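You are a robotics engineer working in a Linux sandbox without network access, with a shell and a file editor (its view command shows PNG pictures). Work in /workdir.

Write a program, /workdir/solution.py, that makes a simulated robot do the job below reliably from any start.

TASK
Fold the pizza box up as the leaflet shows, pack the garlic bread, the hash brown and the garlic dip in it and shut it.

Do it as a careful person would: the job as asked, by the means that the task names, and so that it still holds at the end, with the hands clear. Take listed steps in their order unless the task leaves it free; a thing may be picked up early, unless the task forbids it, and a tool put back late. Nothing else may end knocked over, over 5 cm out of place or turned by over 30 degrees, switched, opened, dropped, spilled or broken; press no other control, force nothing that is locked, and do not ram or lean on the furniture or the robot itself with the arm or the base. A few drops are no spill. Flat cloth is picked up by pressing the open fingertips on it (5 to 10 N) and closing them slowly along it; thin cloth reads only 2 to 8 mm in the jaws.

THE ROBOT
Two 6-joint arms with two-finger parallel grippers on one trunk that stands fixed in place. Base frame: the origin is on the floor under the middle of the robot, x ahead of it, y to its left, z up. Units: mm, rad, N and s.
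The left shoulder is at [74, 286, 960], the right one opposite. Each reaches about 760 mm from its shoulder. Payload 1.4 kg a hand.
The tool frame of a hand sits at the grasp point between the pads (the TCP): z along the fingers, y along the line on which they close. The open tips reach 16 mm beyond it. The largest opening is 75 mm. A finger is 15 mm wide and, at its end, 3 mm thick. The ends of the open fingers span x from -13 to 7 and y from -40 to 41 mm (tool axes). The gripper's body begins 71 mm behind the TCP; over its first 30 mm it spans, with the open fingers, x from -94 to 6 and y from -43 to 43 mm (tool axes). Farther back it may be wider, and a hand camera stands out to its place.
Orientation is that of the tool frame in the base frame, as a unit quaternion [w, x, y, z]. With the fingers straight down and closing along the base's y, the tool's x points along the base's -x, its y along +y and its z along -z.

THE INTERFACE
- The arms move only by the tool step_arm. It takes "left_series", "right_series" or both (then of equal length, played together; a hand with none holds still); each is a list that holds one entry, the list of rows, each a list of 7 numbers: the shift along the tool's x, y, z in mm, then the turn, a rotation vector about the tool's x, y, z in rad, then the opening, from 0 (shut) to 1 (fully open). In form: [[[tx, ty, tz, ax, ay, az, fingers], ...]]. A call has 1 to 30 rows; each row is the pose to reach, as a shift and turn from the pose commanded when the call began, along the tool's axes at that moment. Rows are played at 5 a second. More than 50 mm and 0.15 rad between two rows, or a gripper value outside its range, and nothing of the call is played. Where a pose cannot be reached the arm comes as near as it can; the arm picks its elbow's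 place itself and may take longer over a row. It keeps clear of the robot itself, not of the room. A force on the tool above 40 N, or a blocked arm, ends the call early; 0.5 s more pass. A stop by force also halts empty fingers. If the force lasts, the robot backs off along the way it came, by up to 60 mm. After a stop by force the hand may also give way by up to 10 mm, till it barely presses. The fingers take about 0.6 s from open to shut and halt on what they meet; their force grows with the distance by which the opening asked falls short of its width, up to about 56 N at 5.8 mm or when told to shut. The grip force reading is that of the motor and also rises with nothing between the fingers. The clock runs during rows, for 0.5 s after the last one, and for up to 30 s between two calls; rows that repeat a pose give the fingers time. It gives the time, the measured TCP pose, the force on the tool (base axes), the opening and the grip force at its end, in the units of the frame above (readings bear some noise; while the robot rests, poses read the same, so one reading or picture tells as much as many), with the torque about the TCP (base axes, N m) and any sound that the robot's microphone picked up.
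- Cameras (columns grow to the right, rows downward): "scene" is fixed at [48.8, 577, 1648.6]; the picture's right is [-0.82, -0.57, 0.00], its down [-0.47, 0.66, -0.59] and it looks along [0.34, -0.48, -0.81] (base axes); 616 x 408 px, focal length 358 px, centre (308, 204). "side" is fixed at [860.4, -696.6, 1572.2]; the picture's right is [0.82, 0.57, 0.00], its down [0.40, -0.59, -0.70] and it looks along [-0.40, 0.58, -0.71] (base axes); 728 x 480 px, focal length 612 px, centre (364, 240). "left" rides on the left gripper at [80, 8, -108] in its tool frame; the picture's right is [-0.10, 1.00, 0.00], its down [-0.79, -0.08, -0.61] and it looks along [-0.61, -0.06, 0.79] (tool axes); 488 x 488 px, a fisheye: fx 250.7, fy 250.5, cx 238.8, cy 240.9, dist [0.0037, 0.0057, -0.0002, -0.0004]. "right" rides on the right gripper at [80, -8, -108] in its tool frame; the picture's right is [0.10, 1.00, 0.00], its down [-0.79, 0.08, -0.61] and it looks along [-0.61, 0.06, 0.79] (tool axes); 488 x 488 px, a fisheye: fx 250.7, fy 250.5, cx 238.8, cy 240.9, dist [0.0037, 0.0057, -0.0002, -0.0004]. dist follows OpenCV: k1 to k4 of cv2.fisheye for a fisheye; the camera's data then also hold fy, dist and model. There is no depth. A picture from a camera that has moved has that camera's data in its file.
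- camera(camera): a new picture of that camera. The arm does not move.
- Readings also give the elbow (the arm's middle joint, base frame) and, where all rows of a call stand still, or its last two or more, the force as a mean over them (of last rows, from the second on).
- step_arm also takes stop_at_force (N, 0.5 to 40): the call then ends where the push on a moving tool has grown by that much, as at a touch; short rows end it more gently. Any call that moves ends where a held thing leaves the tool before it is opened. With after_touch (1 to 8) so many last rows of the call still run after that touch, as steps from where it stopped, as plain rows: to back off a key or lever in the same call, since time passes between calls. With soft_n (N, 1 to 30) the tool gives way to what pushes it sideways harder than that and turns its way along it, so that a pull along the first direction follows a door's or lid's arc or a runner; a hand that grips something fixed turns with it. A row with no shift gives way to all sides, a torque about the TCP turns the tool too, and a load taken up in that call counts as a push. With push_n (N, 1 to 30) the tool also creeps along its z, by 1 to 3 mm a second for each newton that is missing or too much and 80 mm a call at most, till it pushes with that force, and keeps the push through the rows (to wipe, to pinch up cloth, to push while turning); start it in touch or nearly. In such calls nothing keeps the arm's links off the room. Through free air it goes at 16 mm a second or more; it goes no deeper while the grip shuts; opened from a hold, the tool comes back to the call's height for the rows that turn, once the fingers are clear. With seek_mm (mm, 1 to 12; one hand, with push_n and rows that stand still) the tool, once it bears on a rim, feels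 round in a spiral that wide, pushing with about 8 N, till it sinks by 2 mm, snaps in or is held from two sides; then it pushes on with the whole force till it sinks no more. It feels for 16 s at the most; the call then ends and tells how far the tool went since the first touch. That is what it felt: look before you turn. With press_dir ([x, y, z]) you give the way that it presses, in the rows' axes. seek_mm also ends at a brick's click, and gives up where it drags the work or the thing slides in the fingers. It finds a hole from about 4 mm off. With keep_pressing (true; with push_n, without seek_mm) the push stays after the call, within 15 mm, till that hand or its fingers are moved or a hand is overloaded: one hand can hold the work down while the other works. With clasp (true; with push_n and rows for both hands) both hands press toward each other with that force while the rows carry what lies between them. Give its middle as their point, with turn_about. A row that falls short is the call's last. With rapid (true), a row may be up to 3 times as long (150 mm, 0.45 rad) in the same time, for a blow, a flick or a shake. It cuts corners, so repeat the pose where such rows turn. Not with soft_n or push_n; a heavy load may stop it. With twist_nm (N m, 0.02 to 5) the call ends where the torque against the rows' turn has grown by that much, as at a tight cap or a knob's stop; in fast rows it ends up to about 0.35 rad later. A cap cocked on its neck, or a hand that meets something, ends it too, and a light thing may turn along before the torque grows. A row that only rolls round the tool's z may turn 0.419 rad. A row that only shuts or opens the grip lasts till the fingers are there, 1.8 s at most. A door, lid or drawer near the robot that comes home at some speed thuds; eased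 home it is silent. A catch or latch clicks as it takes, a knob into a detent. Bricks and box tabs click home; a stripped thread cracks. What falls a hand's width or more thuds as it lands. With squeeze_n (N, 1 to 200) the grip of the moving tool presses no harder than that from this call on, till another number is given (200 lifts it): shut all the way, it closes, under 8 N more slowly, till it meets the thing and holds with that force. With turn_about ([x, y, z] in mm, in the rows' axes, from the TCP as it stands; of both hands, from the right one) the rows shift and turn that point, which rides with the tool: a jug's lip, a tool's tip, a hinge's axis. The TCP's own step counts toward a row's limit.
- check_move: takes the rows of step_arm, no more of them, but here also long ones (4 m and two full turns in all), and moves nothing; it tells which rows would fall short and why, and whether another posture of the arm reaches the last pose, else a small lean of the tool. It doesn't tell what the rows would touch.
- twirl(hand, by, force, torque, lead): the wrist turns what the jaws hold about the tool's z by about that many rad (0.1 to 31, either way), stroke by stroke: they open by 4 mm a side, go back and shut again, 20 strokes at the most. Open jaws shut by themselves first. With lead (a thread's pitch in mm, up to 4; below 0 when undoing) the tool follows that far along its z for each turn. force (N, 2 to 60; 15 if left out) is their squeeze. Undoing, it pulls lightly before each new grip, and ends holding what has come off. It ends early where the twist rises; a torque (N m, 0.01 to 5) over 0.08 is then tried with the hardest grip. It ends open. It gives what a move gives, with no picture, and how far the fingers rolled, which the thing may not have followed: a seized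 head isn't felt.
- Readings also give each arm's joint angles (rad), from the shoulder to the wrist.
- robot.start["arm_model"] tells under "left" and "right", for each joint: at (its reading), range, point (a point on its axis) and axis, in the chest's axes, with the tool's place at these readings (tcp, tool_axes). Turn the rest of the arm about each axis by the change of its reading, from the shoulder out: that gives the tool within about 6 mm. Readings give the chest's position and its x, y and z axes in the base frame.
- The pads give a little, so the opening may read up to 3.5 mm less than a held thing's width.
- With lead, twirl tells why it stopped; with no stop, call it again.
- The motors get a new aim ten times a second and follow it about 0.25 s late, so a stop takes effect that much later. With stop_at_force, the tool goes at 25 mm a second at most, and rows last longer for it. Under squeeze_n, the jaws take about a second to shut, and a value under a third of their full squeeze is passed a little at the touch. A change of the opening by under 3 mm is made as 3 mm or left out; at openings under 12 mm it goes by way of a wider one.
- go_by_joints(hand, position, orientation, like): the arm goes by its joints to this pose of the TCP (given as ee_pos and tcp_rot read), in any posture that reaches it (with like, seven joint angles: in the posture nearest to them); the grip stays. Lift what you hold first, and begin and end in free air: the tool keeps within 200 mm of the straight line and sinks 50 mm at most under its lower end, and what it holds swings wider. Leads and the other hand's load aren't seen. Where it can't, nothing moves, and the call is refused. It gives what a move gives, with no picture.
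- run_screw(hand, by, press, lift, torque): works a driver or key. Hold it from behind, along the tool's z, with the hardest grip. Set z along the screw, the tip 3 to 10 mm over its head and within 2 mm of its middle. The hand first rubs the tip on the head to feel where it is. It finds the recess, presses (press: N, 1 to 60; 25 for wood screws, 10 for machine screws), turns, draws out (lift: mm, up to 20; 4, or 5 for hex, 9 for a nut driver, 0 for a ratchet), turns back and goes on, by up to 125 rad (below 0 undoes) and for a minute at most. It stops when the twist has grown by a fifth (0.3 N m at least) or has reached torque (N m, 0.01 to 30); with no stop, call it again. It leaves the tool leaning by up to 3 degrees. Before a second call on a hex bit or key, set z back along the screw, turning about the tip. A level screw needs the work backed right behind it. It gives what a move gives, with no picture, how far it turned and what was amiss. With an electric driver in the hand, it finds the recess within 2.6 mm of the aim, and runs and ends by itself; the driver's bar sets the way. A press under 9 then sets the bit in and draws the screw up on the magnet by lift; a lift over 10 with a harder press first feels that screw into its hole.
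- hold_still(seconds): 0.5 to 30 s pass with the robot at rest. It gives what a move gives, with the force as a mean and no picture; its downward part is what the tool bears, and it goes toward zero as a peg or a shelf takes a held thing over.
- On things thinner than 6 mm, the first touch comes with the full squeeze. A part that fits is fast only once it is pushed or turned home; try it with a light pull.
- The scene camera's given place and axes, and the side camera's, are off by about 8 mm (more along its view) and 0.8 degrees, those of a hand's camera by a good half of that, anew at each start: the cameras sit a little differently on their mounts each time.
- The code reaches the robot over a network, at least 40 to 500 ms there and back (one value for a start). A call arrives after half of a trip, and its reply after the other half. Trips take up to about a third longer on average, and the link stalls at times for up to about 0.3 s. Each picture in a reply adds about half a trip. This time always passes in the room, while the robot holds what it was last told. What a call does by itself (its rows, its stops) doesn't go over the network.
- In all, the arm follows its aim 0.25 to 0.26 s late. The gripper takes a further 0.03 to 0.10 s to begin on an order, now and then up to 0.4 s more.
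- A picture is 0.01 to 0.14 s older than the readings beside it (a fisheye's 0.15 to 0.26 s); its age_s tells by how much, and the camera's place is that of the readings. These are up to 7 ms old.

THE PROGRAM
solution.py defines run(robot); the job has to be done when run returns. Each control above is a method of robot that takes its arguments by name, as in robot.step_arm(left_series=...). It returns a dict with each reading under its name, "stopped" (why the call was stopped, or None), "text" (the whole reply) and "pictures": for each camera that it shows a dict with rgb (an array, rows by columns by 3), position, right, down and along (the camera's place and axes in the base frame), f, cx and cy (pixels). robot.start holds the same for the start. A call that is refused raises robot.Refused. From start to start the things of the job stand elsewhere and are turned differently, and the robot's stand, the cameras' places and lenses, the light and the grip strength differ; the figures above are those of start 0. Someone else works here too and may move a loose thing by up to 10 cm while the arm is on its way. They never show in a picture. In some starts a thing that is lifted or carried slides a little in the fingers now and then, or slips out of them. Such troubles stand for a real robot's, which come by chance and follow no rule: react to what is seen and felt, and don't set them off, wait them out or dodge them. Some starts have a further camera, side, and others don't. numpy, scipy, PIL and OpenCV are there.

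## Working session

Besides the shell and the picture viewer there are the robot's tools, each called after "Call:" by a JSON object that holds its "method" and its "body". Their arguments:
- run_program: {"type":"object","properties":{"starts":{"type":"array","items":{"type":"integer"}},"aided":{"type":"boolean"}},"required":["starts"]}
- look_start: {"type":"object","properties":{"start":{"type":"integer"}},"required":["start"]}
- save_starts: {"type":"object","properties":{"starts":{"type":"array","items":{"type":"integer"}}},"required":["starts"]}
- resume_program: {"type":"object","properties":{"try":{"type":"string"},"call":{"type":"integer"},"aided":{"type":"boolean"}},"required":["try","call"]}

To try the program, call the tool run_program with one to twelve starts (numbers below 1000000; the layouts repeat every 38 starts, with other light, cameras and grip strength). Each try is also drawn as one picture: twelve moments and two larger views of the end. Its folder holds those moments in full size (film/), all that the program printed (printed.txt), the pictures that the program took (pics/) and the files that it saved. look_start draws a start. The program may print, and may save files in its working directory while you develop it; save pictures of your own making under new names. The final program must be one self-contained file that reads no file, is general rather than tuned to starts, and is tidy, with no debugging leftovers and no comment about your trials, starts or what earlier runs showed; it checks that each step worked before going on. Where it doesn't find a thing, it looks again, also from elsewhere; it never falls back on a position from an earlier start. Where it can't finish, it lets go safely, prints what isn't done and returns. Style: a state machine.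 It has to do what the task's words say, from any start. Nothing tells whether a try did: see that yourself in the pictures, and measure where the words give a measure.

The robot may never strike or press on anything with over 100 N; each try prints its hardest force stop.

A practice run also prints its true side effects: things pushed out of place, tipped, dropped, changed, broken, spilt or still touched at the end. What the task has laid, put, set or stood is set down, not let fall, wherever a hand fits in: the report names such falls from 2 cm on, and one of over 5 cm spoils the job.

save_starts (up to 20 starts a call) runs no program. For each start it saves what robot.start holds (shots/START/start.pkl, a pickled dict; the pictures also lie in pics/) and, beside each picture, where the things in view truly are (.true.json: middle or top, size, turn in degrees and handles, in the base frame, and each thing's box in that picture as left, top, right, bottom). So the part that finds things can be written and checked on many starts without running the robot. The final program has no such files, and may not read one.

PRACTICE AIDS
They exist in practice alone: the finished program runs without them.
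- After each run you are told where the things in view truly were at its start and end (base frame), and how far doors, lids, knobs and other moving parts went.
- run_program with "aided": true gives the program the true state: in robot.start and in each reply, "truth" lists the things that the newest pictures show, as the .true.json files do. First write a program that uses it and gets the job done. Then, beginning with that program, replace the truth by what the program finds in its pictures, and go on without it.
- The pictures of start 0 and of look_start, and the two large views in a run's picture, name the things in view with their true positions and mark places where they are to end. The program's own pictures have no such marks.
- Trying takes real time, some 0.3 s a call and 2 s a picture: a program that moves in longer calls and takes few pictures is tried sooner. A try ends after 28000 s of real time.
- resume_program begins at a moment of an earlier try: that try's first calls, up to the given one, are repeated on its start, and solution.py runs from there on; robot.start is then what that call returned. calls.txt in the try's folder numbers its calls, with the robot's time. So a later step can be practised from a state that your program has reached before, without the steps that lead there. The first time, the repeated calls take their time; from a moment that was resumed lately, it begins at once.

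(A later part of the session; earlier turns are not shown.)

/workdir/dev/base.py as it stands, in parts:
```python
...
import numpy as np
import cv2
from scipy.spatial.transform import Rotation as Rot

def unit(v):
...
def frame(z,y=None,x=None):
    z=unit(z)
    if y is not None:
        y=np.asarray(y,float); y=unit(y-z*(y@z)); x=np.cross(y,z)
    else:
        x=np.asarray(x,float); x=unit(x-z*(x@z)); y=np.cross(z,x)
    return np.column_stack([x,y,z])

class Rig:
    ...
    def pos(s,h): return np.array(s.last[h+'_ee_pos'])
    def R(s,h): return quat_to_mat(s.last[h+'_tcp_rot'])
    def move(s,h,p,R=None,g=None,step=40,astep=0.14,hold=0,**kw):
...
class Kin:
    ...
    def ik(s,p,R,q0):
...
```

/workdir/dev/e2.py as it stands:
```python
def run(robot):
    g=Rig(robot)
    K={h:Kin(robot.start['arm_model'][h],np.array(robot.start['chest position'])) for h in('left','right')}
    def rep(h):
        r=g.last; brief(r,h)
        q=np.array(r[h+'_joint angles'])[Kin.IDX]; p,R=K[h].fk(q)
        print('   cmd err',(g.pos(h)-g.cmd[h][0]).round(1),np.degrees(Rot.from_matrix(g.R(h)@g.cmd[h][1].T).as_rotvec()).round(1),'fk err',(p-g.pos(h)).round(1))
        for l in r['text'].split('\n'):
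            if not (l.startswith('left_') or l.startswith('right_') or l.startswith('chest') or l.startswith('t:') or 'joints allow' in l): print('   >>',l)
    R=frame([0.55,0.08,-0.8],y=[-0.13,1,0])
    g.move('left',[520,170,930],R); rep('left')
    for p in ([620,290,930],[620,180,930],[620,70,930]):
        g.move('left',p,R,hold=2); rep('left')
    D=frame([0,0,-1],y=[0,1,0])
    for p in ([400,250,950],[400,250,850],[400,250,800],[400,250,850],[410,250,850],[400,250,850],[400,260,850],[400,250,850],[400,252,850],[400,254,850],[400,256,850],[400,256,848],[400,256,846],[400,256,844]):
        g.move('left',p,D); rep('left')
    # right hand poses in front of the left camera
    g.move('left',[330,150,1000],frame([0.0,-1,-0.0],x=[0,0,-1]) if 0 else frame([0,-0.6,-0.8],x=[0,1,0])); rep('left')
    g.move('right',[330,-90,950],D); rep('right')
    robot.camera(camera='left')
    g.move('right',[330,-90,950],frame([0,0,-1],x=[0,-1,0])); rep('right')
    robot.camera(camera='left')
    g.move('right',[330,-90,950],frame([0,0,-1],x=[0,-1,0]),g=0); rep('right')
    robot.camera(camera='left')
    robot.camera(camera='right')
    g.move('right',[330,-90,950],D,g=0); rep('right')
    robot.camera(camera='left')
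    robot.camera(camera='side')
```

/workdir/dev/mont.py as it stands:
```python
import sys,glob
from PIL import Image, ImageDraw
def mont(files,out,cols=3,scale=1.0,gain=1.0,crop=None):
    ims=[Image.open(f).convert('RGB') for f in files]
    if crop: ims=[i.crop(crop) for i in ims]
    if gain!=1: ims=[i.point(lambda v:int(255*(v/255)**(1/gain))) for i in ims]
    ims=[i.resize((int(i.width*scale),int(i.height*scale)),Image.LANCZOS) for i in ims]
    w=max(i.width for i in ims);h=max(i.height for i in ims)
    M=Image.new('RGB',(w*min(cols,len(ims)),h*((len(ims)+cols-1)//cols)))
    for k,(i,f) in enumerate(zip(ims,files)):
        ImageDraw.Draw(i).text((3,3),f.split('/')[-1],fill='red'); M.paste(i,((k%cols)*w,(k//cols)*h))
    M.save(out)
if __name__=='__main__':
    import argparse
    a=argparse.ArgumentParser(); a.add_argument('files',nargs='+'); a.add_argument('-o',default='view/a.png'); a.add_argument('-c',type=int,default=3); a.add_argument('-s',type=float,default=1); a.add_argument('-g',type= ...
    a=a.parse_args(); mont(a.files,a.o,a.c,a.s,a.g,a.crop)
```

View /workdir/view/a.png

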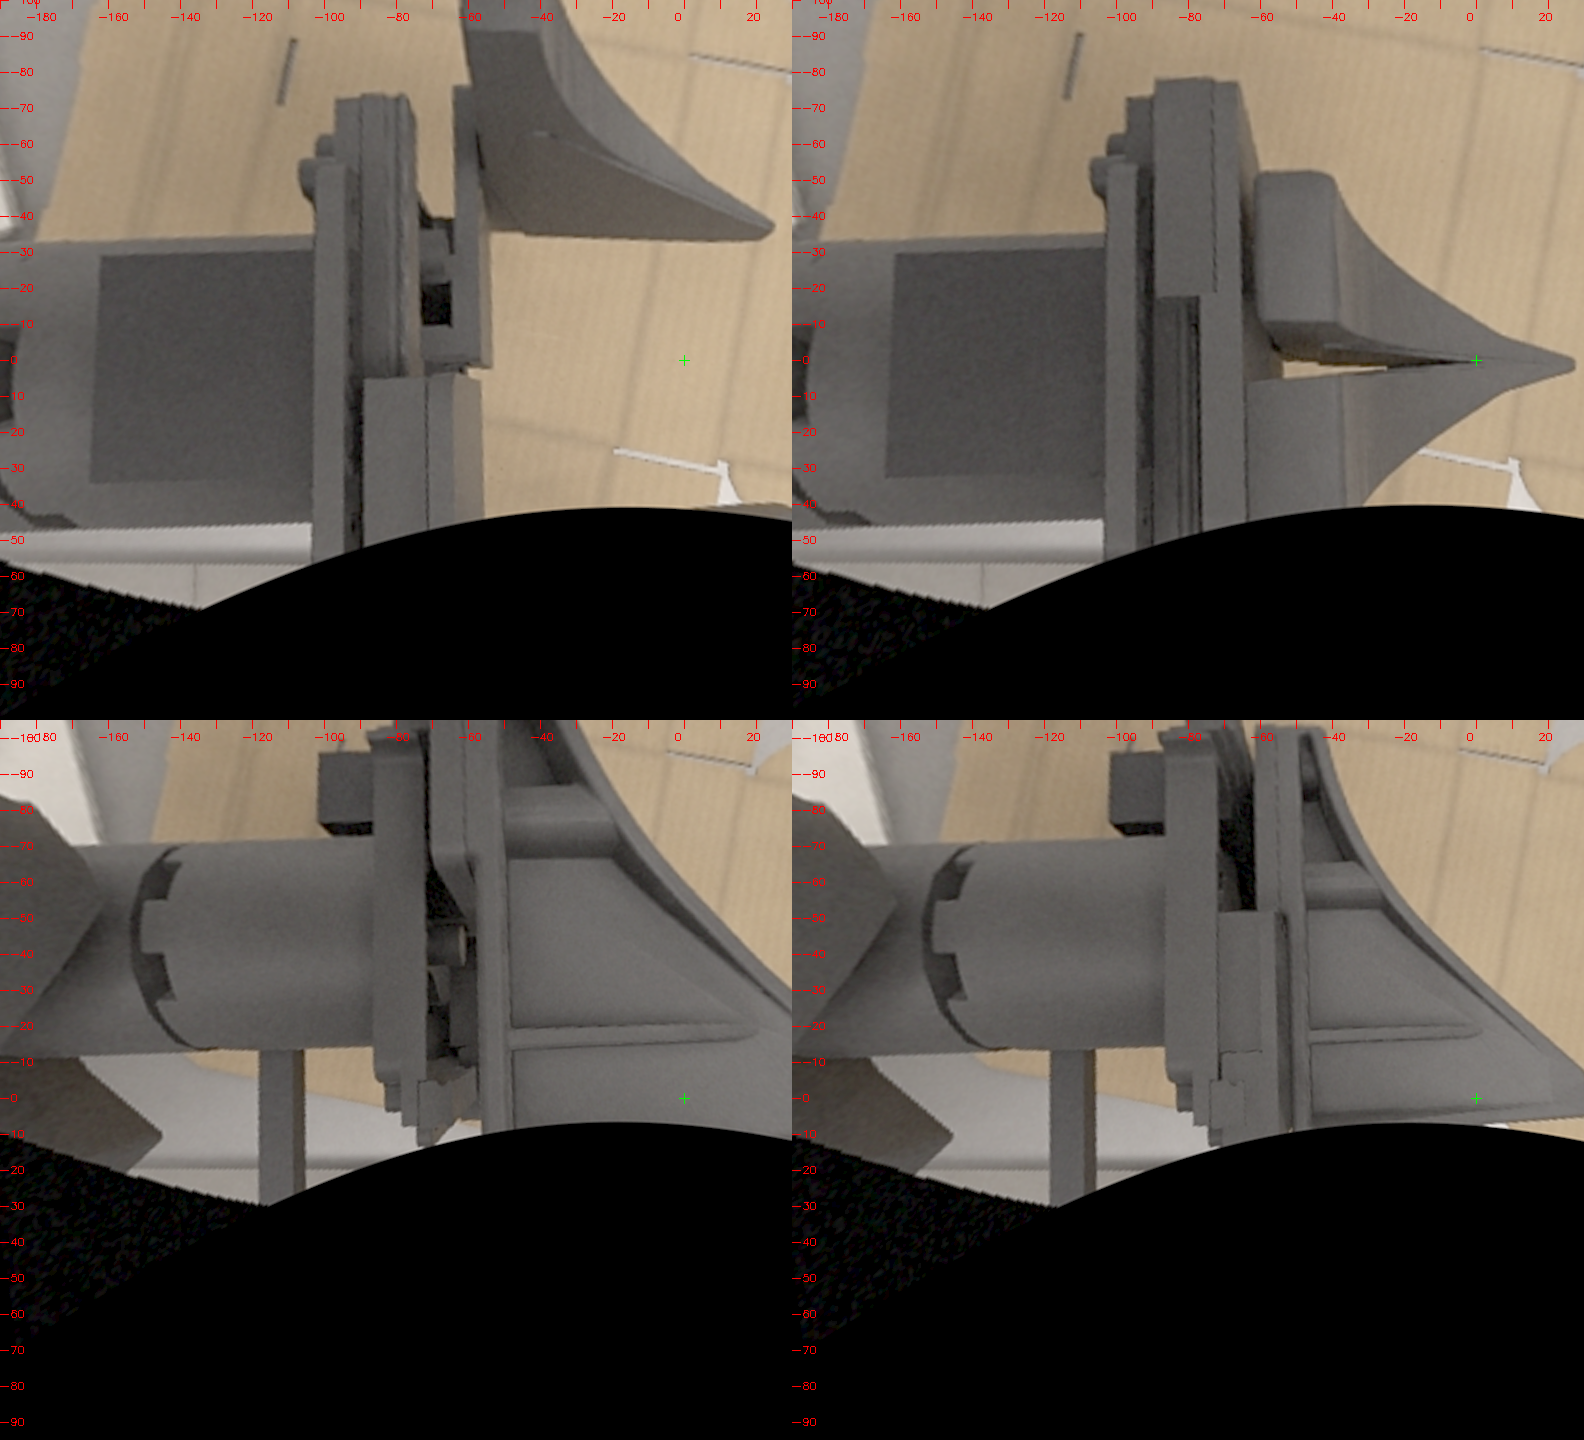

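```bash
cd /workdir; python3 - <<'E'
import json,glob,numpy as np,collections
acc=collections.defaultdict(list); rel=[]
for s in range(38):
    th={}
    for f in glob.glob(f'/workdir/shots/{s}/pics/*.true.json'):
        for t in json.load(open(f))['things']: th[t['name']]=t
    c=np.array(th['pizza box']['centre'][:2])
    if 'pizza box lid' not in th: continue
    v=np.array(th['pizza box lid']['centre'][:2])-np.array(th['pizza box inner wall']['centre'][:2]); v/=np.linalg.norm(v); u=np.array([v[1],-v[0]])
    for n,t in th.items():
        if n.startswith('pizza box '):
            for k in ('centre','pivot','top'):
                if k in t: d=np.array(t[k][:2])-c; acc[n,k].append([d@u,d@v])
            if 'handles' in t: d=np.array(t['handles'][0][:2])-c; acc[n,'handle'].append([d@u,d@v])
for k in sorted(acc): print(k,np.mean(acc[k],0).round(1),len(acc[k]))
E
cat > dev/e4.py <<'E'
def run(robot):
    g=Rig(robot)
    D=frame([0,0,-1],y=[0,1,0])
    def rep(h,tag=''):
        r=g.last
        print(tag,'t',r['t'],'pos',r[h+'_ee_pos'],'err',(g.pos(h)-g.cmd[h][0]).round(1),np.degrees(Rot.from_matrix(g.R(h)@g.cmd[h][1].T).as_rotvec()).round(1),'F',r[h+'_force'],r['stopped'])
        for l in r['text'].split('\n'):
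            if not (l.startswith('left_') or l.startswith('right_') or l.startswith('chest') or l.startswith('t:') or 'joints allow' in l): print('   >>',l)
    def box():
        for t in g.last['truth']:
            if t['name']=='pizza box': print('      box',t['centre'],t['yaw'])
    h='left'
    g.move(h,[430,100,900],D,g=0); rep(h)
    robot.camera(camera='left')
    g.move(h,[430,100,790],D); rep(h)
    robot.camera(camera='left')
    for z in (775,770,765,760,755,750,745,740,735,745,755,765,790):
        g.move(h,[430,100,z],D,hold=2); rep(h,z)
        if z in (735,755): robot.camera(camera='left')
    g.move(h,[430,100,735],D,step=5,stop_at_force=4); rep(h,'stop')
    g.cmd[h]=(g.pos(h),D)
    g.move(h,g.cmd[h][0],D,hold=2); rep(h,'hold')
    g.move(h,g.cmd[h][0]+[0,0,30],D,hold=2); rep(h,'up30')
    g.cmd[h]=(g.pos(h),D)
    g.move(h,[430,100,748],D,step=10,hold=2); rep(h,'press'); box()
    for x in (440,450,460,470):
        g.move(h,[x,100,748],D,step=5,hold=2); rep(h,'drag'); box()
    g.move(h,[470,100,800],D,step=10,hold=2); rep(h,'up'); box()
    robot.camera(camera='left')
E
cat dev/base.py dev/e4.py > solution.py
```

```text
('pizza box back wall', 'centre') [1.000e-01 1.308e+02] 10
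('pizza box back wall', 'pivot') [ -0.3 106.9] 10
('pizza box front wall', 'centre') [  -0.2 -130.7] 10
('pizza box front wall', 'pivot') [ 1.000e-01 -1.065e+02] 10
('pizza box inner wall', 'centre') [-1.000e-01 -1.849e+02] 10
('pizza box inner wall', 'handle') [   0.  -200.5] 10
('pizza box inner wall', 'pivot') [   0.  -161.2] 10
('pizza box inside', 'top') [0.1 1.9] 10
('pizza box left back ear', 'centre') [-125.5  130. ] 10
('pizza box left back ear', 'handle') [-115.9  150.8] 10
('pizza box left back ear', 'pivot') [-126.4  103.3] 10
('pizza box left front ear', 'centre') [-125.5 -132.1] 10
('pizza box left front ear', 'handle') [-115.7 -155.1] 10
('pizza box left front ear', 'pivot') [-126.4 -103.2] 10
('pizza box left lid wing', 'centre') [-116.   259.8] 10
('pizza box left lid wing', 'handle') [-129.   270.4] 10
('pizza box left lid wing', 'pivot') [-97.2 256.3] 10
('pizza box left side', 'centre') [-1.256e+02 -1.000e-01] 10
('pizza box left side', 'pivot') [-101.5    0.2] 10
('pizza box lid', 'centre') [-1.000e-01  2.565e+02] 10
('pizza box lid', 'pivot') [  0.  154.7] 10
('pizza box right back ear', 'centre') [125.6 130.1] 5
('pizza box right back ear', 'handle') [121.3 150.5] 5
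('pizza box right back ear', 'pivot') [126.4 103.3] 5
('pizza box right front ear', 'centre') [ 125.3 -132.2] 4
('pizza box right front ear', 'handle') [ 121.  -155.1] 4
('pizza box right front ear', 'pivot') [ 126.2 -103. ] 4
('pizza box right side', 'centre') [125.7  -0. ] 9
('pizza box right side', 'pivot') [ 1.015e+02 -1.000e-01] 9
('pizza box wall top', 'centre') [ 1.000e-01 -1.581e+02] 10
('pizza box wall top', 'pivot') [   0.  -154.5] 10
```

Call:
{"method": "run_program", "body": {"starts": [0], "aided": true}}

```text
start 0: the program ran to its end; ended at 34 s after 30 calls; force stops 0; side effects: none; picture: runs/006_start0/film.png
truly, at the start (base frame, mm): pizza box middle [433.0, 95.0, 741.0], turned 11.0 degrees; garlic bread middle [609.0, -292.0, 760.0], turned -103.0 degrees; pizza box inside top [432.0, 97.0, 743.0], turned 11.0 degrees; hash brown middle [526.0, -255.0, 759.0], turned -113.0 degrees; garlic dip middle [441.0, -250.0, 764.0], turned -95.0 degrees; pizza box left side middle [309.0, 70.0, 741.0], turned to 0.0 degrees (shut 90.0, open 0.0); pizza box left front ear middle [336.0, -59.0, 741.0], turned to -0.0 degrees (shut 90.0, open 0.0); pizza box left back ear middle [284.0, 198.0, 741.0], turned to 0.0 degrees (shut 90.0, open 0.0); pizza box front wall middle [458.0, -33.0, 741.0], turned to -0.0 degrees (shut 90.0, open 0.0); pizza box wall top middle [464.0, -60.0, 741.0], turned to 0.0 degrees (shut 90.0, open 0.0); pizza box back wall middle [407.0, 223.0, 741.0], turned to -0.0 degrees (shut 90.0, open 0.0); pizza box inner wall middle [469.0, -86.0, 741.0], turned to 0.0 degrees (shut 90.0, open 0.0); pizza box left lid wing middle [268.0, 327.0, 741.0], turned to 0.0 degrees (shut 90.0, open 0.0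); pizza box right side middle [556.0, 120.0, 741.0], turned to 0.0 degrees (shut 90.0, open 0.0); pizza box right front ear middle [582.0, -10.0, 741.0], turned to 0.0 degrees (shut 90.0, open 0.0); pizza box lid middle [382.0, 347.0, 741.0], turned to 0.0 degrees (shut 90.0, open 0.0)
truly, at the end (base frame, mm): pizza box middle [445.0, 96.0, 741.0], turned 12.0 degrees; garlic bread middle [609.0, -292.0, 760.0], turned -103.0 degrees; pizza box inside top [445.0, 98.0, 743.0], turned 12.0 degrees; hash brown middle [526.0, -255.0, 759.0], turned -113.0 degrees; garlic dip middle [441.0, -250.0, 764.0], turned -95.0 degrees; pizza box right side middle [568.0, 123.0, 742.0], turned to 0.0 degrees (shut 90.0, open 0.0); pizza box front wall middle [472.0, -32.0, 742.0], turned to 0.0 degrees (shut 90.0, open 0.0); pizza box back wall middle [418.0, 224.0, 741.0], turned to 0.0 degrees (shut 90.0, open 0.0); pizza box left side middle [322.0, 70.0, 742.0], turned to 0.0 degrees (shut 90.0, open 0.0); pizza box wall top middle [478.0, -58.0, 742.0], turned to -0.0 degrees (shut 90.0, open 0.0); pizza box right front ear middle [596.0, -7.0, 742.0], turned to 0.0 degrees (shut 90.0, open 0.0); pizza box right back ear middle [540.0, 250.0, 742.0], turned to 0.0 degrees (shut 90.0, open 0.0); pizza box inner wall middle [484.0, -85.0, 742.0], turned to -0.0 degrees (shut 90.0, open 0.0); pizza box left front ear middle [350.0, -60.0, 742.0], turned to 0.0 degrees (shut 90.0, open 0.0); pizza box left back ear middle [295.0, 197.0, 742.0], turned to 0.0 degrees (shut 90.0, open 0.0); pizza box lid middle [391.0, 347.0, 741.0], turned to -0.0 degrees (shut 90.0, open 0.0)
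truly, parts that move: pizza box left side turns from 90 (shut) to 0 (open) degrees: 0 at the start, 0 to 0 on the way, 0 at the end; pizza box left front ear turns from 90 (shut) to 0 (open) degrees: -0 at the start, -0 to -0 on the way, 0 at the end; pizza box left back ear turns from 90 (shut) to 0 (open) degrees: 0 at the start, 0 to 0 on the way, 0 at the end; pizza box front wall turns from 90 (shut) to 0 (open) degrees: -0 at the start, -0 to -0 on the way, 0 at the end; pizza box wall top turns from 90 (shut) to 0 (open) degrees: 0 at the start, 0 to 0 on the way, -0 at the end; pizza box back wall turns from 90 (shut) to 0 (open) degrees: -0 at the start, -0 to -0 on the way, 0 at the end; pizza box inner wall turns from 90 (shut) to 0 (open) degrees: 0 at the start, 0 to 0 on the way, -0 at the end; pizza box left lid wing turns from 90 (shut) to 0 (open) degrees: 0 at the start, 0 to 0 on the way, 0 at the end
0.1, 100.0, 764.6] err [ 0.1  0.  -0.4] [ 0.3 -0.2  0.1] F [-1.2, 1.6, 0.9] None
760 t 8.0 pos [430.0, 99.5, 760.1] err [ 0.  -0.5  0.1] [ 0.3 -0.2  0.1] F [-0.6, 1.0, 0.4] None
755 t 9.2 pos [429.9, 99.4, 758.7] err [-0.1 -0.6  3.7] [ 0.3 -0.1  0.1] F [-0.1, 0.8, 8.9] None
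750 t 10.6 pos [429.3, 99.7, 757.9] err [-0.7 -0.3  7.9] [ 0.3 -0.   0.1] F [0.2, 0.9, 13.6] None
745 t 11.8 pos [429.1, 99.9, 757.2] err [-0.9 -0.1 12.2] [0.1 0.2 0.1] F [1.1, 1.5, 19.8] None
740 t 13.0 pos [428.5, 100.3, 756.1] err [-1.5  0.3 16.1] [-0.1  0.5  0.1] F [1.0, 1.4, 26.7] None
735 t 14.2 pos [426.3, 101.6, 753.5] err [-3.7  1.6 18.5] [0.1 1.3 0.1] F [2.2, 1.9, 30.1] None
745 t 15.5 pos [429.4, 99.9, 757.0] err [-0.6 -0.1 12. ] [-0.2  0.6  0.1] F [2.8, 0.9, 19.9] None
755 t 16.7 pos [429.8, 99.6, 758.5] err [-0.2 -0.4  3.5] [-0.5  0.3  0.1] F [-0.3, 1.5, 7.5] None
765 t 18.1 pos [430.0, 99.0, 763.5] err [ 0.  -1.  -1.5] [-0.3  0.3  0. ] F [-0.4, 0.3, -0.9] None
790 t 19.3 pos [430.4, 97.9, 788.3] err [ 0.4 -2.1 -1.7] [-0.3  0.3 -0.1] F [-0.4, -0.3, -0.7] None
stop t 21.6 pos [429.2, 100.4, 759.7] err [-0.8  0.4 24.7] [-0.5  0.3  0.1] F [0.5, -0.4, 0.3] stopped in row 9 (left hand): the force on the tool changed by as much as was asked; the commanded pose now lies on the row's line, as far along as the tool got
   >> stopped in row 9 (left hand): the force on the tool changed by as much as was asked; the commanded pose now lies on the row's line, as far along as the tool got
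hold t 22.8 pos [429.0, 100.1, 759.5] err [-0.2 -0.3 -0.2] [-0.3  0.3  0.1] F [1.0, -1.6, 1.4] None
up30 t 24.0 pos [430.0, 100.8, 787.5] err [ 0.8  0.4 -2.2] [-0.3  0.2  0.2] F [-0.5, 0.8, -0.6] None
press t 25.8 pos [430.2, 99.3, 757.8] err [ 0.2 -0.7  9.8] [-0.3  0.5  0.1] F [-0.2, 0.1, 13.8] None
      box [433.0, 95.0, 741.0] 11.0
drag t 27.2 pos [431.7, 100.1, 758.3] err [-8.3  0.1 10.3] [0.  2.1 0.2] F [-2.5, 0.6, 13.3] None
      box [433.0, 95.0, 741.0] 11.0
drag t 28.6 pos [433.3, 100.4, 758.7] err [-16.7   0.4  10.7] [0.  4.2 0.3] F [-5.0, -0.4, 11.6] None
      box [433.0, 95.0, 741.0] 11.0
drag t 30.0 pos [438.5, 100.9, 759.4] err [-21.5   0.9  11.4] [-0.1  5.3  0.5] F [-4.7, 0.5, 8.3] None
      box [436.0, 96.0, 741.0] 12.0
drag t 31.4 pos [446.8, 101.3, 759.6] err [-23.2   1.3  11.6] [0.  5.6 0.5] F [-5.5, 0.1, 7.6] None
      box [443.0, 96.0, 741.0] 12.0
up t 33.6 pos [469.8, 98.6, 800.3] err [-0.2 -1.4  0.3] [-0.5  0.2  0.2] F [1.5, -1.4, -0.7] None
      box [445.0, 96.0, 741.0] 12.0
```

```bash
cd /workdir
cat >> dev/base.py <<'E'

Z=np.array([0,0,1.])
class Exp(Rig):
    def __init__(s,robot):
        super().__init__(robot)
        s.K={h:Kin(s.model(robot)[h],np.array([0,0,960.])) for h in('left','right')}
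    def model(s,robot):
        return MODEL
    def T(s,name):
        for t in s.last.get('truth',[]):
            if t['name']==name: return t
    def boxframe(s):
        t=s.T('pizza box'); a=math.radians(t['yaw']); c=np.array(t['centre']); c[2]=740
        s.c=c; s.u=np.array([math.cos(a),math.sin(a),0]); s.v=np.array([-math.sin(a),math.cos(a),0])
    def P(s,u,v,z): return s.c+u*s.u+v*s.v+z*Z
    def V(s,u,v,z): return u*s.u+v*s.v+z*Z
    def inbox(s,p): d=p-s.c; return np.array([d@s.u,d@s.v,d[2]])
    def q(s,h): return np.array(s.last[h+'_joint angles'])[Kin.IDX]
    def tip(s,h,p,R,g=None,side=0,**kw):
        gg=s.grip[h] if g is None else g
        off=np.array([1.5,side*gg*37.5,16])
        q,e=s.K[h].ik(p-R@off,R,s.q(h))
        if e>0.5 or q[2]<0.35: print('UNREACHABLE',h,e,q.round(2))
        s.side=side
        return s.move(h,p-R@off,R,g=gg,**kw)
    def angles(s):
        return ' '.join(f"{t['name'][10:].replace(' ','_')}={t['now']:.0f}" for t in s.last.get('truth',[]) if 'now' in t and abs(t['now'])>0.5)
    def rep(s,h,tag='',side=None):
        r=s.last; side=s.side if side is None else side
        tip=s.pos(h)+s.R(h)@np.array([1.5,side*r[h+'_gripper_width']/2,16]); b=s.T('pizza box')
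        F=np.array(r[h+'_force'])
        print(tag,h[0],'tip',s.inbox(tip).round(1),'F',np.array([F@s.u,F@s.v,F[2]]).round(1),'w',r[h+'_gripper_width'],'|',s.angles(),'|',(s.inbox(np.array(b['centre'])).round(0),b['yaw'],b['tilt']) if b else '')
        for l in r['text'].split('\n'):
            if not (l.startswith('left_') or l.startswith('right_') or l.startswith('chest') or l.startswith('t:') or 'joints allow' in l): print('   >>',l)
E
python3 - <<'E'
import pickle
d=pickle.load(open('/workdir/shots/0/start.pkl','rb'))
open('/workdir/dev/base.py','a').write('MODEL='+repr(d['arm_model'])+'\n')
for s in (1,5,9):
    m=pickle.load(open(f'/workdir/shots/{s}/start.pkl','rb'))['arm_model']; print(m['left']['at'],m['left']['point'][:2],m['right']['point'][:2])
E
cat > dev/e5.py <<'E'
def run(robot):
    g=Exp(robot); g.boxframe()
    Rp=frame(g.V(0.25,0.35,-0.9),x=g.V(-0.5,-1,0))
    g.tip('right',g.P(20,-70,100),Rp,g=0)
    g.tip('right',g.P(20,-70,12),Rp,g=0)
    g.tip('right',g.P(20,-70,-5),Rp,step=6,hold=1); g.rep('right','pin')
    a=math.radians(20)
    R=frame(g.V(math.sin(a),0,-math.cos(a)),x=g.v)
    side=1 if R[:,1]@g.u<0 else -1
    h='left'
    g.tip(h,g.P(-158,40,60),R,g=0.4,side=side); g.rep(h)
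    g.tip(h,g.P(-158,40,8),R,side=side,step=15); g.rep(h)
    robot.camera(camera='left')
    g.tip(h,g.P(-158,40,-1.5),R,side=side,step=4,hold=1); g.rep(h)
    for u in (-152,-146,-140,-134):
        g.tip(h,g.P(u,40,-1),R,side=side,step=4,hold=1); g.rep(h,u)
    robot.camera(camera='left')
    for z in (1,3,5,8,12,16):
        g.tip(h,g.P(-134,40,z),R,side=side,step=4,hold=1); g.rep(h,z)
    robot.camera(camera='left'); robot.camera(camera='side')
    for u,z in ((-130,20),(-125,24),(-118,28),(-110,30),(-100,30)):
        g.tip(h,g.P(u,40,z),R,side=side,step=4,hold=1); g.rep(h,(u,z))
    robot.camera(camera='left'); robot.camera(camera='side')
    g.tip(h,g.P(-150,40,30),R,side=side,step=10,hold=1); g.rep(h,'back')
    g.tip(h,g.P(-170,40,80),R,side=side,step=10,hold=1); g.rep(h,'up')
    for i in range(3):
        g.last=robot.hold_still(seconds=3); g.rep(h,'wait')
    robot.camera(camera='side')
E
cat dev/base.py dev/e5.py > solution.py
```

```text
[0.80931, 0.37734, 0.0, 1.48213, 1.2788, 1.57341, 0.80599] [[60.0, 300.0, -40.9], [73.8, 285.5, 0.0]] [[60.0, -300.0, -40.9], [79.9, -301.5, 0.0]]
[0.80128, 0.36303, 0.0, 1.50203, 1.27235, 1.57254, 0.79831] [[60.0, 300.0, -40.9], [73.9, 285.6, 0.0]] [[60.0, -300.0, -40.9], [79.8, -296.9, 0.0]]
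[0.2707, 0.22148, 0.0, 1.68704, 1.23028, 1.57341, 0.26861] [[60.0, 300.0, -40.9], [79.3, 294.6, 0.0]] [[60.0, -300.0, -40.9], [77.2, -310.3, 0.0]]
```

Call:
{"method": "run_program", "body": {"starts": [0], "aided": true}}

```text
start 0: the program ran to its end; ended at 45 s after 33 calls; force stops 0; side effects: order box front is still touched; picture: runs/007_start0/film.png
truly, at the start (base frame, mm): pizza box middle [433.0, 95.0, 741.0], turned 11.0 degrees; garlic bread middle [609.0, -292.0, 760.0], turned -103.0 degrees; pizza box inside top [432.0, 97.0, 743.0], turned 11.0 degrees; hash brown middle [526.0, -255.0, 759.0], turned -113.0 degrees; garlic dip middle [441.0, -250.0, 764.0], turned -95.0 degrees; pizza box left side middle [309.0, 70.0, 741.0], turned to 0.0 degrees (shut 90.0, open 0.0); pizza box left front ear middle [336.0, -59.0, 741.0], turned to -0.0 degrees (shut 90.0, open 0.0); pizza box left back ear middle [284.0, 198.0, 741.0], turned to 0.0 degrees (shut 90.0, open 0.0); pizza box front wall middle [458.0, -33.0, 741.0], turned to -0.0 degrees (shut 90.0, open 0.0); pizza box wall top middle [464.0, -60.0, 741.0], turned to 0.0 degrees (shut 90.0, open 0.0); pizza box back wall middle [407.0, 223.0, 741.0], turned to -0.0 degrees (shut 90.0, open 0.0); pizza box inner wall middle [469.0, -86.0, 741.0], turned to 0.0 degrees (shut 90.0, open 0.0); pizza box left lid wing middle [268.0, 327.0, 741.0], turned to 0.0 degrees (shut 90.0, open 0.0); pizza box right side middle [556.0, 120.0, 741.0], turned to 0.0 degrees (shut 90.0, open 0.0); pizza box right front ear middle [582.0, -10.0, 741.0], turned to 0.0 degrees (shut 90.0, open 0.0); pizza box lid middle [382.0, 347.0, 741.0], turned to 0.0 degrees (shut 90.0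, open 0.0)
truly, at the end (base frame, mm): pizza box middle [433.0, 95.0, 741.0], turned 11.0 degrees; garlic bread middle [609.0, -292.0, 760.0], turned -103.0 degrees; pizza box inside top [432.0, 97.0, 743.0], turned 11.0 degrees; hash brown middle [526.0, -255.0, 759.0], turned -113.0 degrees; garlic dip middle [441.0, -250.0, 764.0], turned -95.0 degrees; pizza box front wall middle [458.0, -33.0, 741.0], turned to -0.0 degrees (shut 90.0, open 0.0); pizza box wall top middle [464.0, -60.0, 741.0], turned to 0.1 degrees (shut 90.0, open 0.0); pizza box inner wall middle [469.0, -86.0, 742.0], turned to 0.0 degrees (shut 90.0, open 0.0); pizza box left front ear middle [336.0, -59.0, 741.0], turned to 0.0 degrees (shut 90.0, open 0.0); pizza box left side middle [309.0, 71.0, 741.0], turned to 0.0 degrees (shut 90.0, open 0.0); pizza box right front ear middle [582.0, -10.0, 741.0], turned to 0.0 degrees (shut 90.0, open 0.0); pizza box left back ear middle [284.0, 198.0, 742.0], turned to -0.0 degrees (shut 90.0, open 0.0); pizza box right side middle [556.0, 120.0, 742.0], turned to 0.0 degrees (shut 90.0, open 0.0); pizza box back wall middle [407.0, 224.0, 742.0], turned to -0.0 degrees (shut 90.0, open 0.0); order board middle [528.0, -266.0, 745.0], turned -107.0 degrees; pizza box left lid wing middle [268.0, 327.0, 741.0], turned to 0.0 degrees (shut 90.0, open 0.0)
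truly, parts that move: pizza box left side turns from 90 (shut) to 0 (open) degrees: 0 at the start, 0 to 0 on the way, 0 at the end; pizza box left front ear turns from 90 (shut) to 0 (open) degrees: -0 at the start, -0 to -0 on the way, 0 at the end; pizza box left back ear turns from 90 (shut) to 0 (open) degrees: 0 at the start, 0 to 0 on the way, -0 at the end; pizza box front wall turns from 90 (shut) to 0 (open) degrees: -0 at the start, -0 to -0 on the way, -0 at the end; pizza box wall top turns from 90 (shut) to 0 (open) degrees: 0 at the start, 0 to 0.1 on the way, 0.1 at the end; pizza box back wall turns from 90 (shut) to 0 (open) degrees: -0 at the start, -0 to -0 on the way, -0 at the end; pizza box inner wall turns from 90 (shut) to 0 (open) degrees: 0 at the start, 0 to 0 on the way, 0 at the end; pizza box left lid wing turns from 90 (shut) to 0 (open) degrees: 0 at the start, 0 to 0 on the way, 0 at the end
pin r tip [ -11.5 -123.2    6.9] F [-2.2  0.1  7.9] w 0.0 |  | (array([0., 0., 1.]), 11.0, 0)
 l tip [-159.8   38.6   61. ] F [ 0.9 -0.3 -0.9] w 29.8 |  | (array([0., 0., 1.]), 11.0, 0)
 l tip [-158.2   39.2    8.9] F [ 1.3 -0.3  0.3] w 29.8 |  | (array([0., 0., 1.]), 11.0, 0)
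 l tip [-158.9   39.7   -0.8] F [-1.   0.2  5.1] w 29.8 |  | (array([0., 0., 1.]), 11.0, 0)
-152 l tip [-158.1   40.2   -0.8] F [-4.7 -0.9  8.2] w 30.0 |  | (array([0., 0., 1.]), 11.0, 0)
-146 l tip [-157.8   40.4   -1.3] F [-7.9 -0.8 13.9] w 30.0 |  | (array([0., 0., 1.]), 11.0, 0)
-140 l tip [-157.4   40.6   -1.6] F [-12.   -0.5  18.7] w 30.2 |  | (array([0., 0., 1.]), 11.0, 0)
-134 l tip [-157.2   41.    -2.1] F [-16.5  -1.8  27.9] w 30.2 |  | (array([0., 0., 1.]), 11.0, 0)
1 l tip [-157.1   40.7   -1.6] F [-13.7  -2.7  18.7] w 30.2 |  | (array([0., 0., 1.]), 11.0, 0)
3 l tip [-157.1   40.5   -1. ] F [-12.1  -1.3  11. ] w 30.5 |  | (array([0., 0., 1.]), 11.0, 0)
5 l tip [-157.1   40.3   -0.8] F [-10.   -2.    7.8] w 30.5 |  | (array([0., 0., 1.]), 11.0, 0)
8 l tip [-137.2   41.4    5.8] F [-0.3 -0.7 -1.5] w 29.8 |  | (array([0., 0., 1.]), 11.0, 0)
12 l tip [-135.4   38.4   10.2] F [0.7 0.3 0.2] w 29.8 |  | (array([0., 0., 1.]), 11.0, 0)
16 l tip [-135.    38.1   14.5] F [-0.2  0.7 -1.1] w 29.8 |  | (array([0., 0., 1.]), 11.0, 0)
(-130, 20) l tip [-130.7   38.1   18.9] F [-0.6  0.8 -1.3] w 29.8 |  | (array([0., 0., 1.]), 11.0, 0)
(-125, 24) l tip [-125.1   39.6   21.7] F [-0.7  0.  -0.5] w 29.8 |  | (array([0., 0., 1.]), 11.0, 0)
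(-118, 28) l tip [-117.9   39.6   26.9] F [-1.3 -0.7  0.2] w 29.8 |  | (array([0., 0., 1.]), 11.0, 0)
(-110, 30) l tip [-109.5   39.1   30.1] F [-0.3  0.7  0.2] w 29.8 |  | (array([0., 0., 1.]), 11.0, 0)
(-100, 30) l tip [-99.7  38.8  30.2] F [-0.6  0.5  0.1] w 29.8 |  | (array([0., 0., 1.]), 11.0, 0)
back l tip [-149.8   40.6   27.9] F [ 0.4  0.5 -0.1] w 29.8 |  | (array([0., 0., 1.]), 11.0, 0)
up l tip [-169.8   39.7   79.1] F [-0.7  0.1 -0.7] w 29.8 |  | (array([0., 0., 1.]), 11.0, 0)
wait l tip [-169.8   39.6   79.3] F [0.  0.  0.5] w 29.8 |  | (array([0., 0., 1.]), 11.0, 0)
wait l tip [-169.6   39.5   79.4] F [-0.1  0.6  0.2] w 29.8 |  | (array([0., 0., 1.]), 11.0, 0)
wait l tip [-169.7   39.4   79.5] F [ 0.  -0.3  0. ] w 29.8 |  | (array([0., 0., 1.]), 11.0, 0)
```

```bash
cd /workdir; cat > dev/last <<'E'
#!/bin/bash
ls -d /workdir/runs/* | sort -V | tail -${1:-1} | head -1
E
chmod +x dev/last; R=$(dev/last); cut -c1-250 $R/printed.txt;  python3 dev/mont.py $(ls $R/pics/*.png | grep -v 000_) -c 4 -s 0.8
```

```text
pin r tip [ -11.5 -123.2    6.9] F [-2.2  0.1  7.9] w 0.0 |  | (array([0., 0., 1.]), 11.0, 0)
 l tip [-159.8   38.6   61. ] F [ 0.9 -0.3 -0.9] w 29.8 |  | (array([0., 0., 1.]), 11.0, 0)
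 l tip [-158.2   39.2    8.9] F [ 1.3 -0.3  0.3] w 29.8 |  | (array([0., 0., 1.]), 11.0, 0)
 l tip [-158.9   39.7   -0.8] F [-1.   0.2  5.1] w 29.8 |  | (array([0., 0., 1.]), 11.0, 0)
-152 l tip [-158.1   40.2   -0.8] F [-4.7 -0.9  8.2] w 30.0 |  | (array([0., 0., 1.]), 11.0, 0)
-146 l tip [-157.8   40.4   -1.3] F [-7.9 -0.8 13.9] w 30.0 |  | (array([0., 0., 1.]), 11.0, 0)
-140 l tip [-157.4   40.6   -1.6] F [-12.   -0.5  18.7] w 30.2 |  | (array([0., 0., 1.]), 11.0, 0)
-134 l tip [-157.2   41.    -2.1] F [-16.5  -1.8  27.9] w 30.2 |  | (array([0., 0., 1.]), 11.0, 0)
1 l tip [-157.1   40.7   -1.6] F [-13.7  -2.7  18.7] w 30.2 |  | (array([0., 0., 1.]), 11.0, 0)
3 l tip [-157.1   40.5   -1. ] F [-12.1  -1.3  11. ] w 30.5 |  | (array([0., 0., 1.]), 11.0, 0)
5 l tip [-157.1   40.3   -0.8] F [-10.   -2.    7.8] w 30.5 |  | (array([0., 0., 1.]), 11.0, 0)
8 l tip [-137.2   41.4    5.8] F [-0.3 -0.7 -1.5] w 29.8 |  | (array([0., 0., 1.]), 11.0, 0)
12 l tip [-135.4   38.4   10.2] F [0.7 0.3 0.2] w 29.8 |  | (array([0., 0., 1.]), 11.0, 0)
16 l tip [-135.    38.1   14.5] F [-0.2  0.7 -1.1] w 29.8 |  | (array([0., 0., 1.]), 11.0, 0)
(-130, 20) l tip [-130.7   38.1   18.9] F [-0.6  0.8 -1.3] w 29.8 |  | (array([0., 0., 1.]), 11.0, 0)
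(-125, 24) l tip [-125.1   39.6   21.7] F [-0.7  0.  -0.5] w 29.8 |  | (array([0., 0., 1.]), 11.0, 0)
(-118, 28) l tip [-117.9   39.6   26.9] F [-1.3 -0.7  0.2] w 29.8 |  | (array([0., 0., 1.]), 11.0, 0)
(-110, 30) l tip [-109.5   39.1   30.1] F [-0.3  0.7  0.2] w 29.8 |  | (array([0., 0., 1.]), 11.0, 0)
(-100, 30) l tip [-99.7  38.8  30.2] F [-0.6  0.5  0.1] w 29.8 |  | (array([0., 0., 1.]), 11.0, 0)
back l tip [-149.8   40.6   27.9] F [ 0.4  0.5 -0.1] w 29.8 |  | (array([0., 0., 1.]), 11.0, 0)
up l tip [-169.8   39.7   79.1] F [-0.7  0.1 -0.7] w 29.8 |  | (array([0., 0., 1.]), 11.0, 0)
wait l tip [-169.8   39.6   79.3] F [0.  0.  0.5] w 29.8 |  | (array([0., 0., 1.]), 11.0, 0)
wait l tip [-169.6   39.5   79.4] F [-0.1  0.6  0.2] w 29.8 |  | (array([0., 0., 1.]), 11.0, 0)
wait l tip [-169.7   39.4   79.5] F [ 0.  -0.3  0. ] w 29.8 |  | (array([0., 0., 1.]), 11.0, 0)
```

```bash
cd /workdir; python3 - <<'E'
s=open('dev/base.py').read()
s=s.replace("""        return s.move(h,p-R@off,R,g=gg,**kw)
""","""        r=s.move(h,p-R@off,R,g=gg,**kw)
        for l in r['text'].split('\\n'):
            if not (l.startswith('left_') or l.startswith('right_') or l.startswith('chest') or l.startswith('t:') or 'joints allow' in l): print('   >>',l)
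        return r
""")
s=s.replace("""(s.inbox(np.array(b['centre'])).round(0),b['yaw'],b['tilt']) if b else '')
        for l in r['text'].split('\\n'):
            if not (l.startswith('left_') or l.startswith('right_') or l.startswith('chest') or l.startswith('t:') or 'joints allow' in l): print('   >>',l)
""","""(f"{s.inbox(np.array(b['centre'])).round(0)} {b['yaw']:.0f} {b['tilt']}") if b else '')
""")
s=s.replace("import cv2\n","import cv2\nnp.set_printoptions(suppress=True,precision=1)\n",1)
open('dev/base.py','w').write(s)
E
cat > dev/e5.py <<'E'
def run(robot):
    g=Exp(robot); g.boxframe()
    a=math.radians(0)
    R=frame(g.V(math.sin(a),0,-math.cos(a)),x=g.v)
    side=0
    h='left'
    g.tip(h,g.P(-156,60,100),R,g=0,side=side)
    Rp=frame(g.V(0.25,0.35,-0.9),x=g.V(-0.5,-1,0))
    g.tip('right',g.P(20,-70,100),Rp,g=0)
    g.tip('right',g.P(20,-70,12),Rp,g=0)
    g.tip('right',g.P(20,-70,-5),Rp,step=6,hold=1); g.rep('right','pin')
    g.tip(h,g.P(-158,60,8),R,side=side,step=15)
    robot.camera(camera='left')
    g.tip(h,g.P(-158,60,-0.5),R,side=side,step=4,hold=1); g.rep(h)
    for u in (-152,-146,-140,-134):
        g.tip(h,g.P(u,60,0),R,side=side,step=4,hold=1); g.rep(h,u)
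    robot.camera(camera='left')
    for z in (2,4,7,12,16):
        g.tip(h,g.P(-134,60,z),R,side=side,step=4,hold=1); g.rep(h,z)
    robot.camera(camera='left'); robot.camera(camera='side')
    for u,z in ((-130,22),(-122,28),(-112,32),(-100,34)):
        g.tip(h,g.P(u,60,z),R,side=side,step=4,hold=1); g.rep(h,(u,z))
    robot.camera(camera='left'); robot.camera(camera='side')
    g.tip(h,g.P(-150,60,34),R,side=side,step=10,hold=1); g.rep(h,'back')
    g.tip(h,g.P(-170,60,80),R,side=side,step=10,hold=1); g.rep(h,'up')
    g.last=robot.hold_still(seconds=10); g.rep(h,'wait')
E
cat dev/base.py dev/e5.py > solution.py
```

```text
(no output)
```

Call:
{"method": "run_program", "body": {"starts": [0], "aided": true}}

```text
start 0: the program ran to its end; ended at 43 s after 28 calls; force stops 0; side effects: order box is still touched; picture: runs/008_start0/film.png
truly, at the start (base frame, mm): pizza box middle [433.0, 95.0, 741.0], turned 11.0 degrees; garlic bread middle [609.0, -292.0, 760.0], turned -103.0 degrees; pizza box inside top [432.0, 97.0, 743.0], turned 11.0 degrees; hash brown middle [526.0, -255.0, 759.0], turned -113.0 degrees; garlic dip middle [441.0, -250.0, 764.0], turned -95.0 degrees; pizza box left side middle [309.0, 70.0, 741.0], turned to 0.0 degrees (shut 90.0, open 0.0); pizza box left front ear middle [336.0, -59.0, 741.0], turned to -0.0 degrees (shut 90.0, open 0.0); pizza box left back ear middle [284.0, 198.0, 741.0], turned to 0.0 degrees (shut 90.0, open 0.0); pizza box front wall middle [458.0, -33.0, 741.0], turned to -0.0 degrees (shut 90.0, open 0.0); pizza box wall top middle [464.0, -60.0, 741.0], turned to 0.0 degrees (shut 90.0, open 0.0); pizza box back wall middle [407.0, 223.0, 741.0], turned to -0.0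 degrees (shut 90.0, open 0.0); pizza box inner wall middle [469.0, -86.0, 741.0], turned to 0.0 degrees (shut 90.0, open 0.0); pizza box left lid wing middle [268.0, 327.0, 741.0], turned to 0.0 degrees (shut 90.0, open 0.0); pizza box right side middle [556.0, 120.0, 741.0], turned to 0.0 degrees (shut 90.0, open 0.0); pizza box right front ear middle [582.0, -10.0, 741.0], turned to 0.0 degrees (shut 90.0, open 0.0); pizza box lid middle [382.0, 347.0, 741.0], turned to 0.0 degrees (shut 90.0, open 0.0)
truly, at the end (base frame, mm): pizza box middle [435.0, 97.0, 741.0], turned 11.0 degrees; garlic bread middle [609.0, -292.0, 760.0], turned -103.0 degrees; pizza box inside top [434.0, 98.0, 743.0], turned 11.0 degrees; hash brown middle [526.0, -255.0, 759.0], turned -113.0 degrees; garlic dip middle [441.0, -250.0, 764.0], turned -95.0 degrees; pizza box front wall middle [460.0, -32.0, 742.0], turned to 0.0 degrees (shut 90.0, open 0.0); pizza box wall top middle [465.0, -59.0, 742.0], turned to -0.0 degrees (shut 90.0, open 0.0); pizza box inner wall middle [470.0, -85.0, 742.0], turned to -0.0 degrees (shut 90.0, open 0.0); pizza box left side middle [311.0, 72.0, 742.0], turned to 1.3 degrees (shut 90.0, open 0.0); pizza box right front ear middle [583.0, -9.0, 742.0], turned to 0.0 degrees (shut 90.0, open 0.0); pizza box left back ear middle [286.0, 200.0, 742.0], turned to 0.0 degrees (shut 90.0, open 0.0); pizza box right side middle [558.0, 121.0, 742.0], turned to 0.0 degrees (shut 90.0, open 0.0); pizza box left front ear middle [337.0, -58.0, 742.0], turned to 0.0 degrees (shut 90.0, open 0.0); pizza box back wall middle [409.0, 225.0, 741.0], turned to 0.0 degrees (shut 90.0, open 0.0); pizza box right back ear middle [532.0, 249.0, 742.0], turned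 to 0.0 degrees (shut 90.0, open 0.0); pizza box left lid wing middle [271.0, 329.0, 742.0], turned to 0.0 degrees (shut 90.0, open 0.0)
truly, parts that move: pizza box left side turns from 90 (shut) to 0 (open) degrees: 0 at the start, 0 to 1.4 on the way, 1.3 at the end; pizza box left front ear turns from 90 (shut) to 0 (open) degrees: -0 at the start, -0 to -0 on the way, 0 at the end; pizza box left back ear turns from 90 (shut) to 0 (open) degrees: 0 at the start, 0 to 0 on the way, 0 at the end; pizza box front wall turns from 90 (shut) to 0 (open) degrees: -0 at the start, -0 to -0 on the way, 0 at the end; pizza box wall top turns from 90 (shut) to 0 (open) degrees: 0 at the start, 0 to 0 on the way, -0 at the end; pizza box back wall turns from 90 (shut) to 0 (open) degrees: -0 at the start, -0 to -0 on the way, 0 at the end; pizza box inner wall turns from 90 (shut) to 0 (open) degrees: 0 at the start, 0 to 0 on the way, -0 at the end; pizza box left lid wing turns from 90 (shut) to 0 (open) degrees: 0 at the start, 0 to 0 on the way, 0 at the end
pin r tip [ 17.8 -69.9   5.7] F [-5.9 -3.3 17.7] w 0.0 |  | [0. 0. 1.] 11 0
 l tip [-158.7   59.7    0.1] F [0.4 0.2 2.8] w 0.0 |  | [0. 0. 1.] 11 0
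-152 l tip [-156.9   60.7    0.5] F [-1.6 -0.6  1.2] w 0.0 |  | [0. 0. 1.] 11 0
-146 l tip [-156.6   60.6    0.3] F [-3.3 -0.8  3.7] w 0.0 |  | [0. 0. 1.] 11 0
-140 l tip [-154.6   60.9    0.6] F [-5.7 -0.   3.8] w 0.0 |  | [0. 0. 1.] 11 0
-134 l tip [-154.4   61.     0.6] F [-9.  -1.8  8.6] w 0.0 |  | [0. 0. 1.] 11 0
2 l tip [-153.6   61.1    1.2] F [-5.8 -2.   3.1] w 0.0 |  | [0. 0. 1.] 11 0
4 l tip [-144.6   62.7    2.6] F [-3.   1.4 -2.1] w 0.0 |  | [1. 1. 1.] 11 0
7 l tip [-144.1   62.9    4.4] F [-1.2  1.1 -0.4] w 0.0 | left_side=1 | [1. 1. 1.] 11 0
12 l tip [-136.4   60.3   10.4] F [-0.5 -0.  -0.2] w 0.0 | left_side=1 | [1. 1. 1.] 11 0
16 l tip [-135.4   58.8   14.5] F [ 0.2 -0.2 -0.5] w 0.0 | left_side=1 | [1. 1. 1.] 11 0
(-130, 22) l tip [-131.    58.7   20.8] F [ 0.1 -0.5 -0.4] w 0.0 | left_side=1 | [1. 1. 1.] 11 0
(-122, 28) l tip [-123.2   58.4   27.5] F [0.1 1.  0.5] w 0.0 | left_side=1 | [1. 1. 1.] 11 0
(-112, 32) l tip [-113.3   58.9   31. ] F [-0.4  0.3  1.2] w 0.0 | left_side=1 | [1. 1. 1.] 11 0
   >> left hand out of reach, approached as far as the arm can: row 1 (row 1: the arm would meet the other arm; short by 4.0 mm and 0.0 rad)
(-100, 34) l tip [-113.3   58.9   31. ] F [-0.4 -0.3  0.2] w 0.0 | left_side=1 | [1. 1. 1.] 11 0
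back l tip [-164.8   58.6   31.4] F [0.  0.  0.8] w 0.0 | left_side=1 | [1. 1. 1.] 11 0
up l tip [-184.8   59.6   78.1] F [-0.2  0.2  0. ] w 0.0 | left_side=1 | [1. 1. 1.] 11 0
wait l tip [-184.7   59.2   78.3] F [-0.1  0.  -0.2] w 0.0 | left_side=1 | [2. 2. 1.] 11 0
```

```bash
cd /workdir; R=$(dev/last); python3 dev/mont.py $(ls $R/pics/*left.png | grep -v 000_ | head -3) -c 3 -s 3.2 --crop 160 150 320 310 -g 1.3 -o view/a.png;  python3 dev/mont.py $(ls $R/pics/*side.png | tail -1) -s 2 --crop 200 0 600 300 -g 1.3 -o view/b.png; python3 dev/mont.py view/a.png view/b.png -c 1
```

```text
(no output)
```

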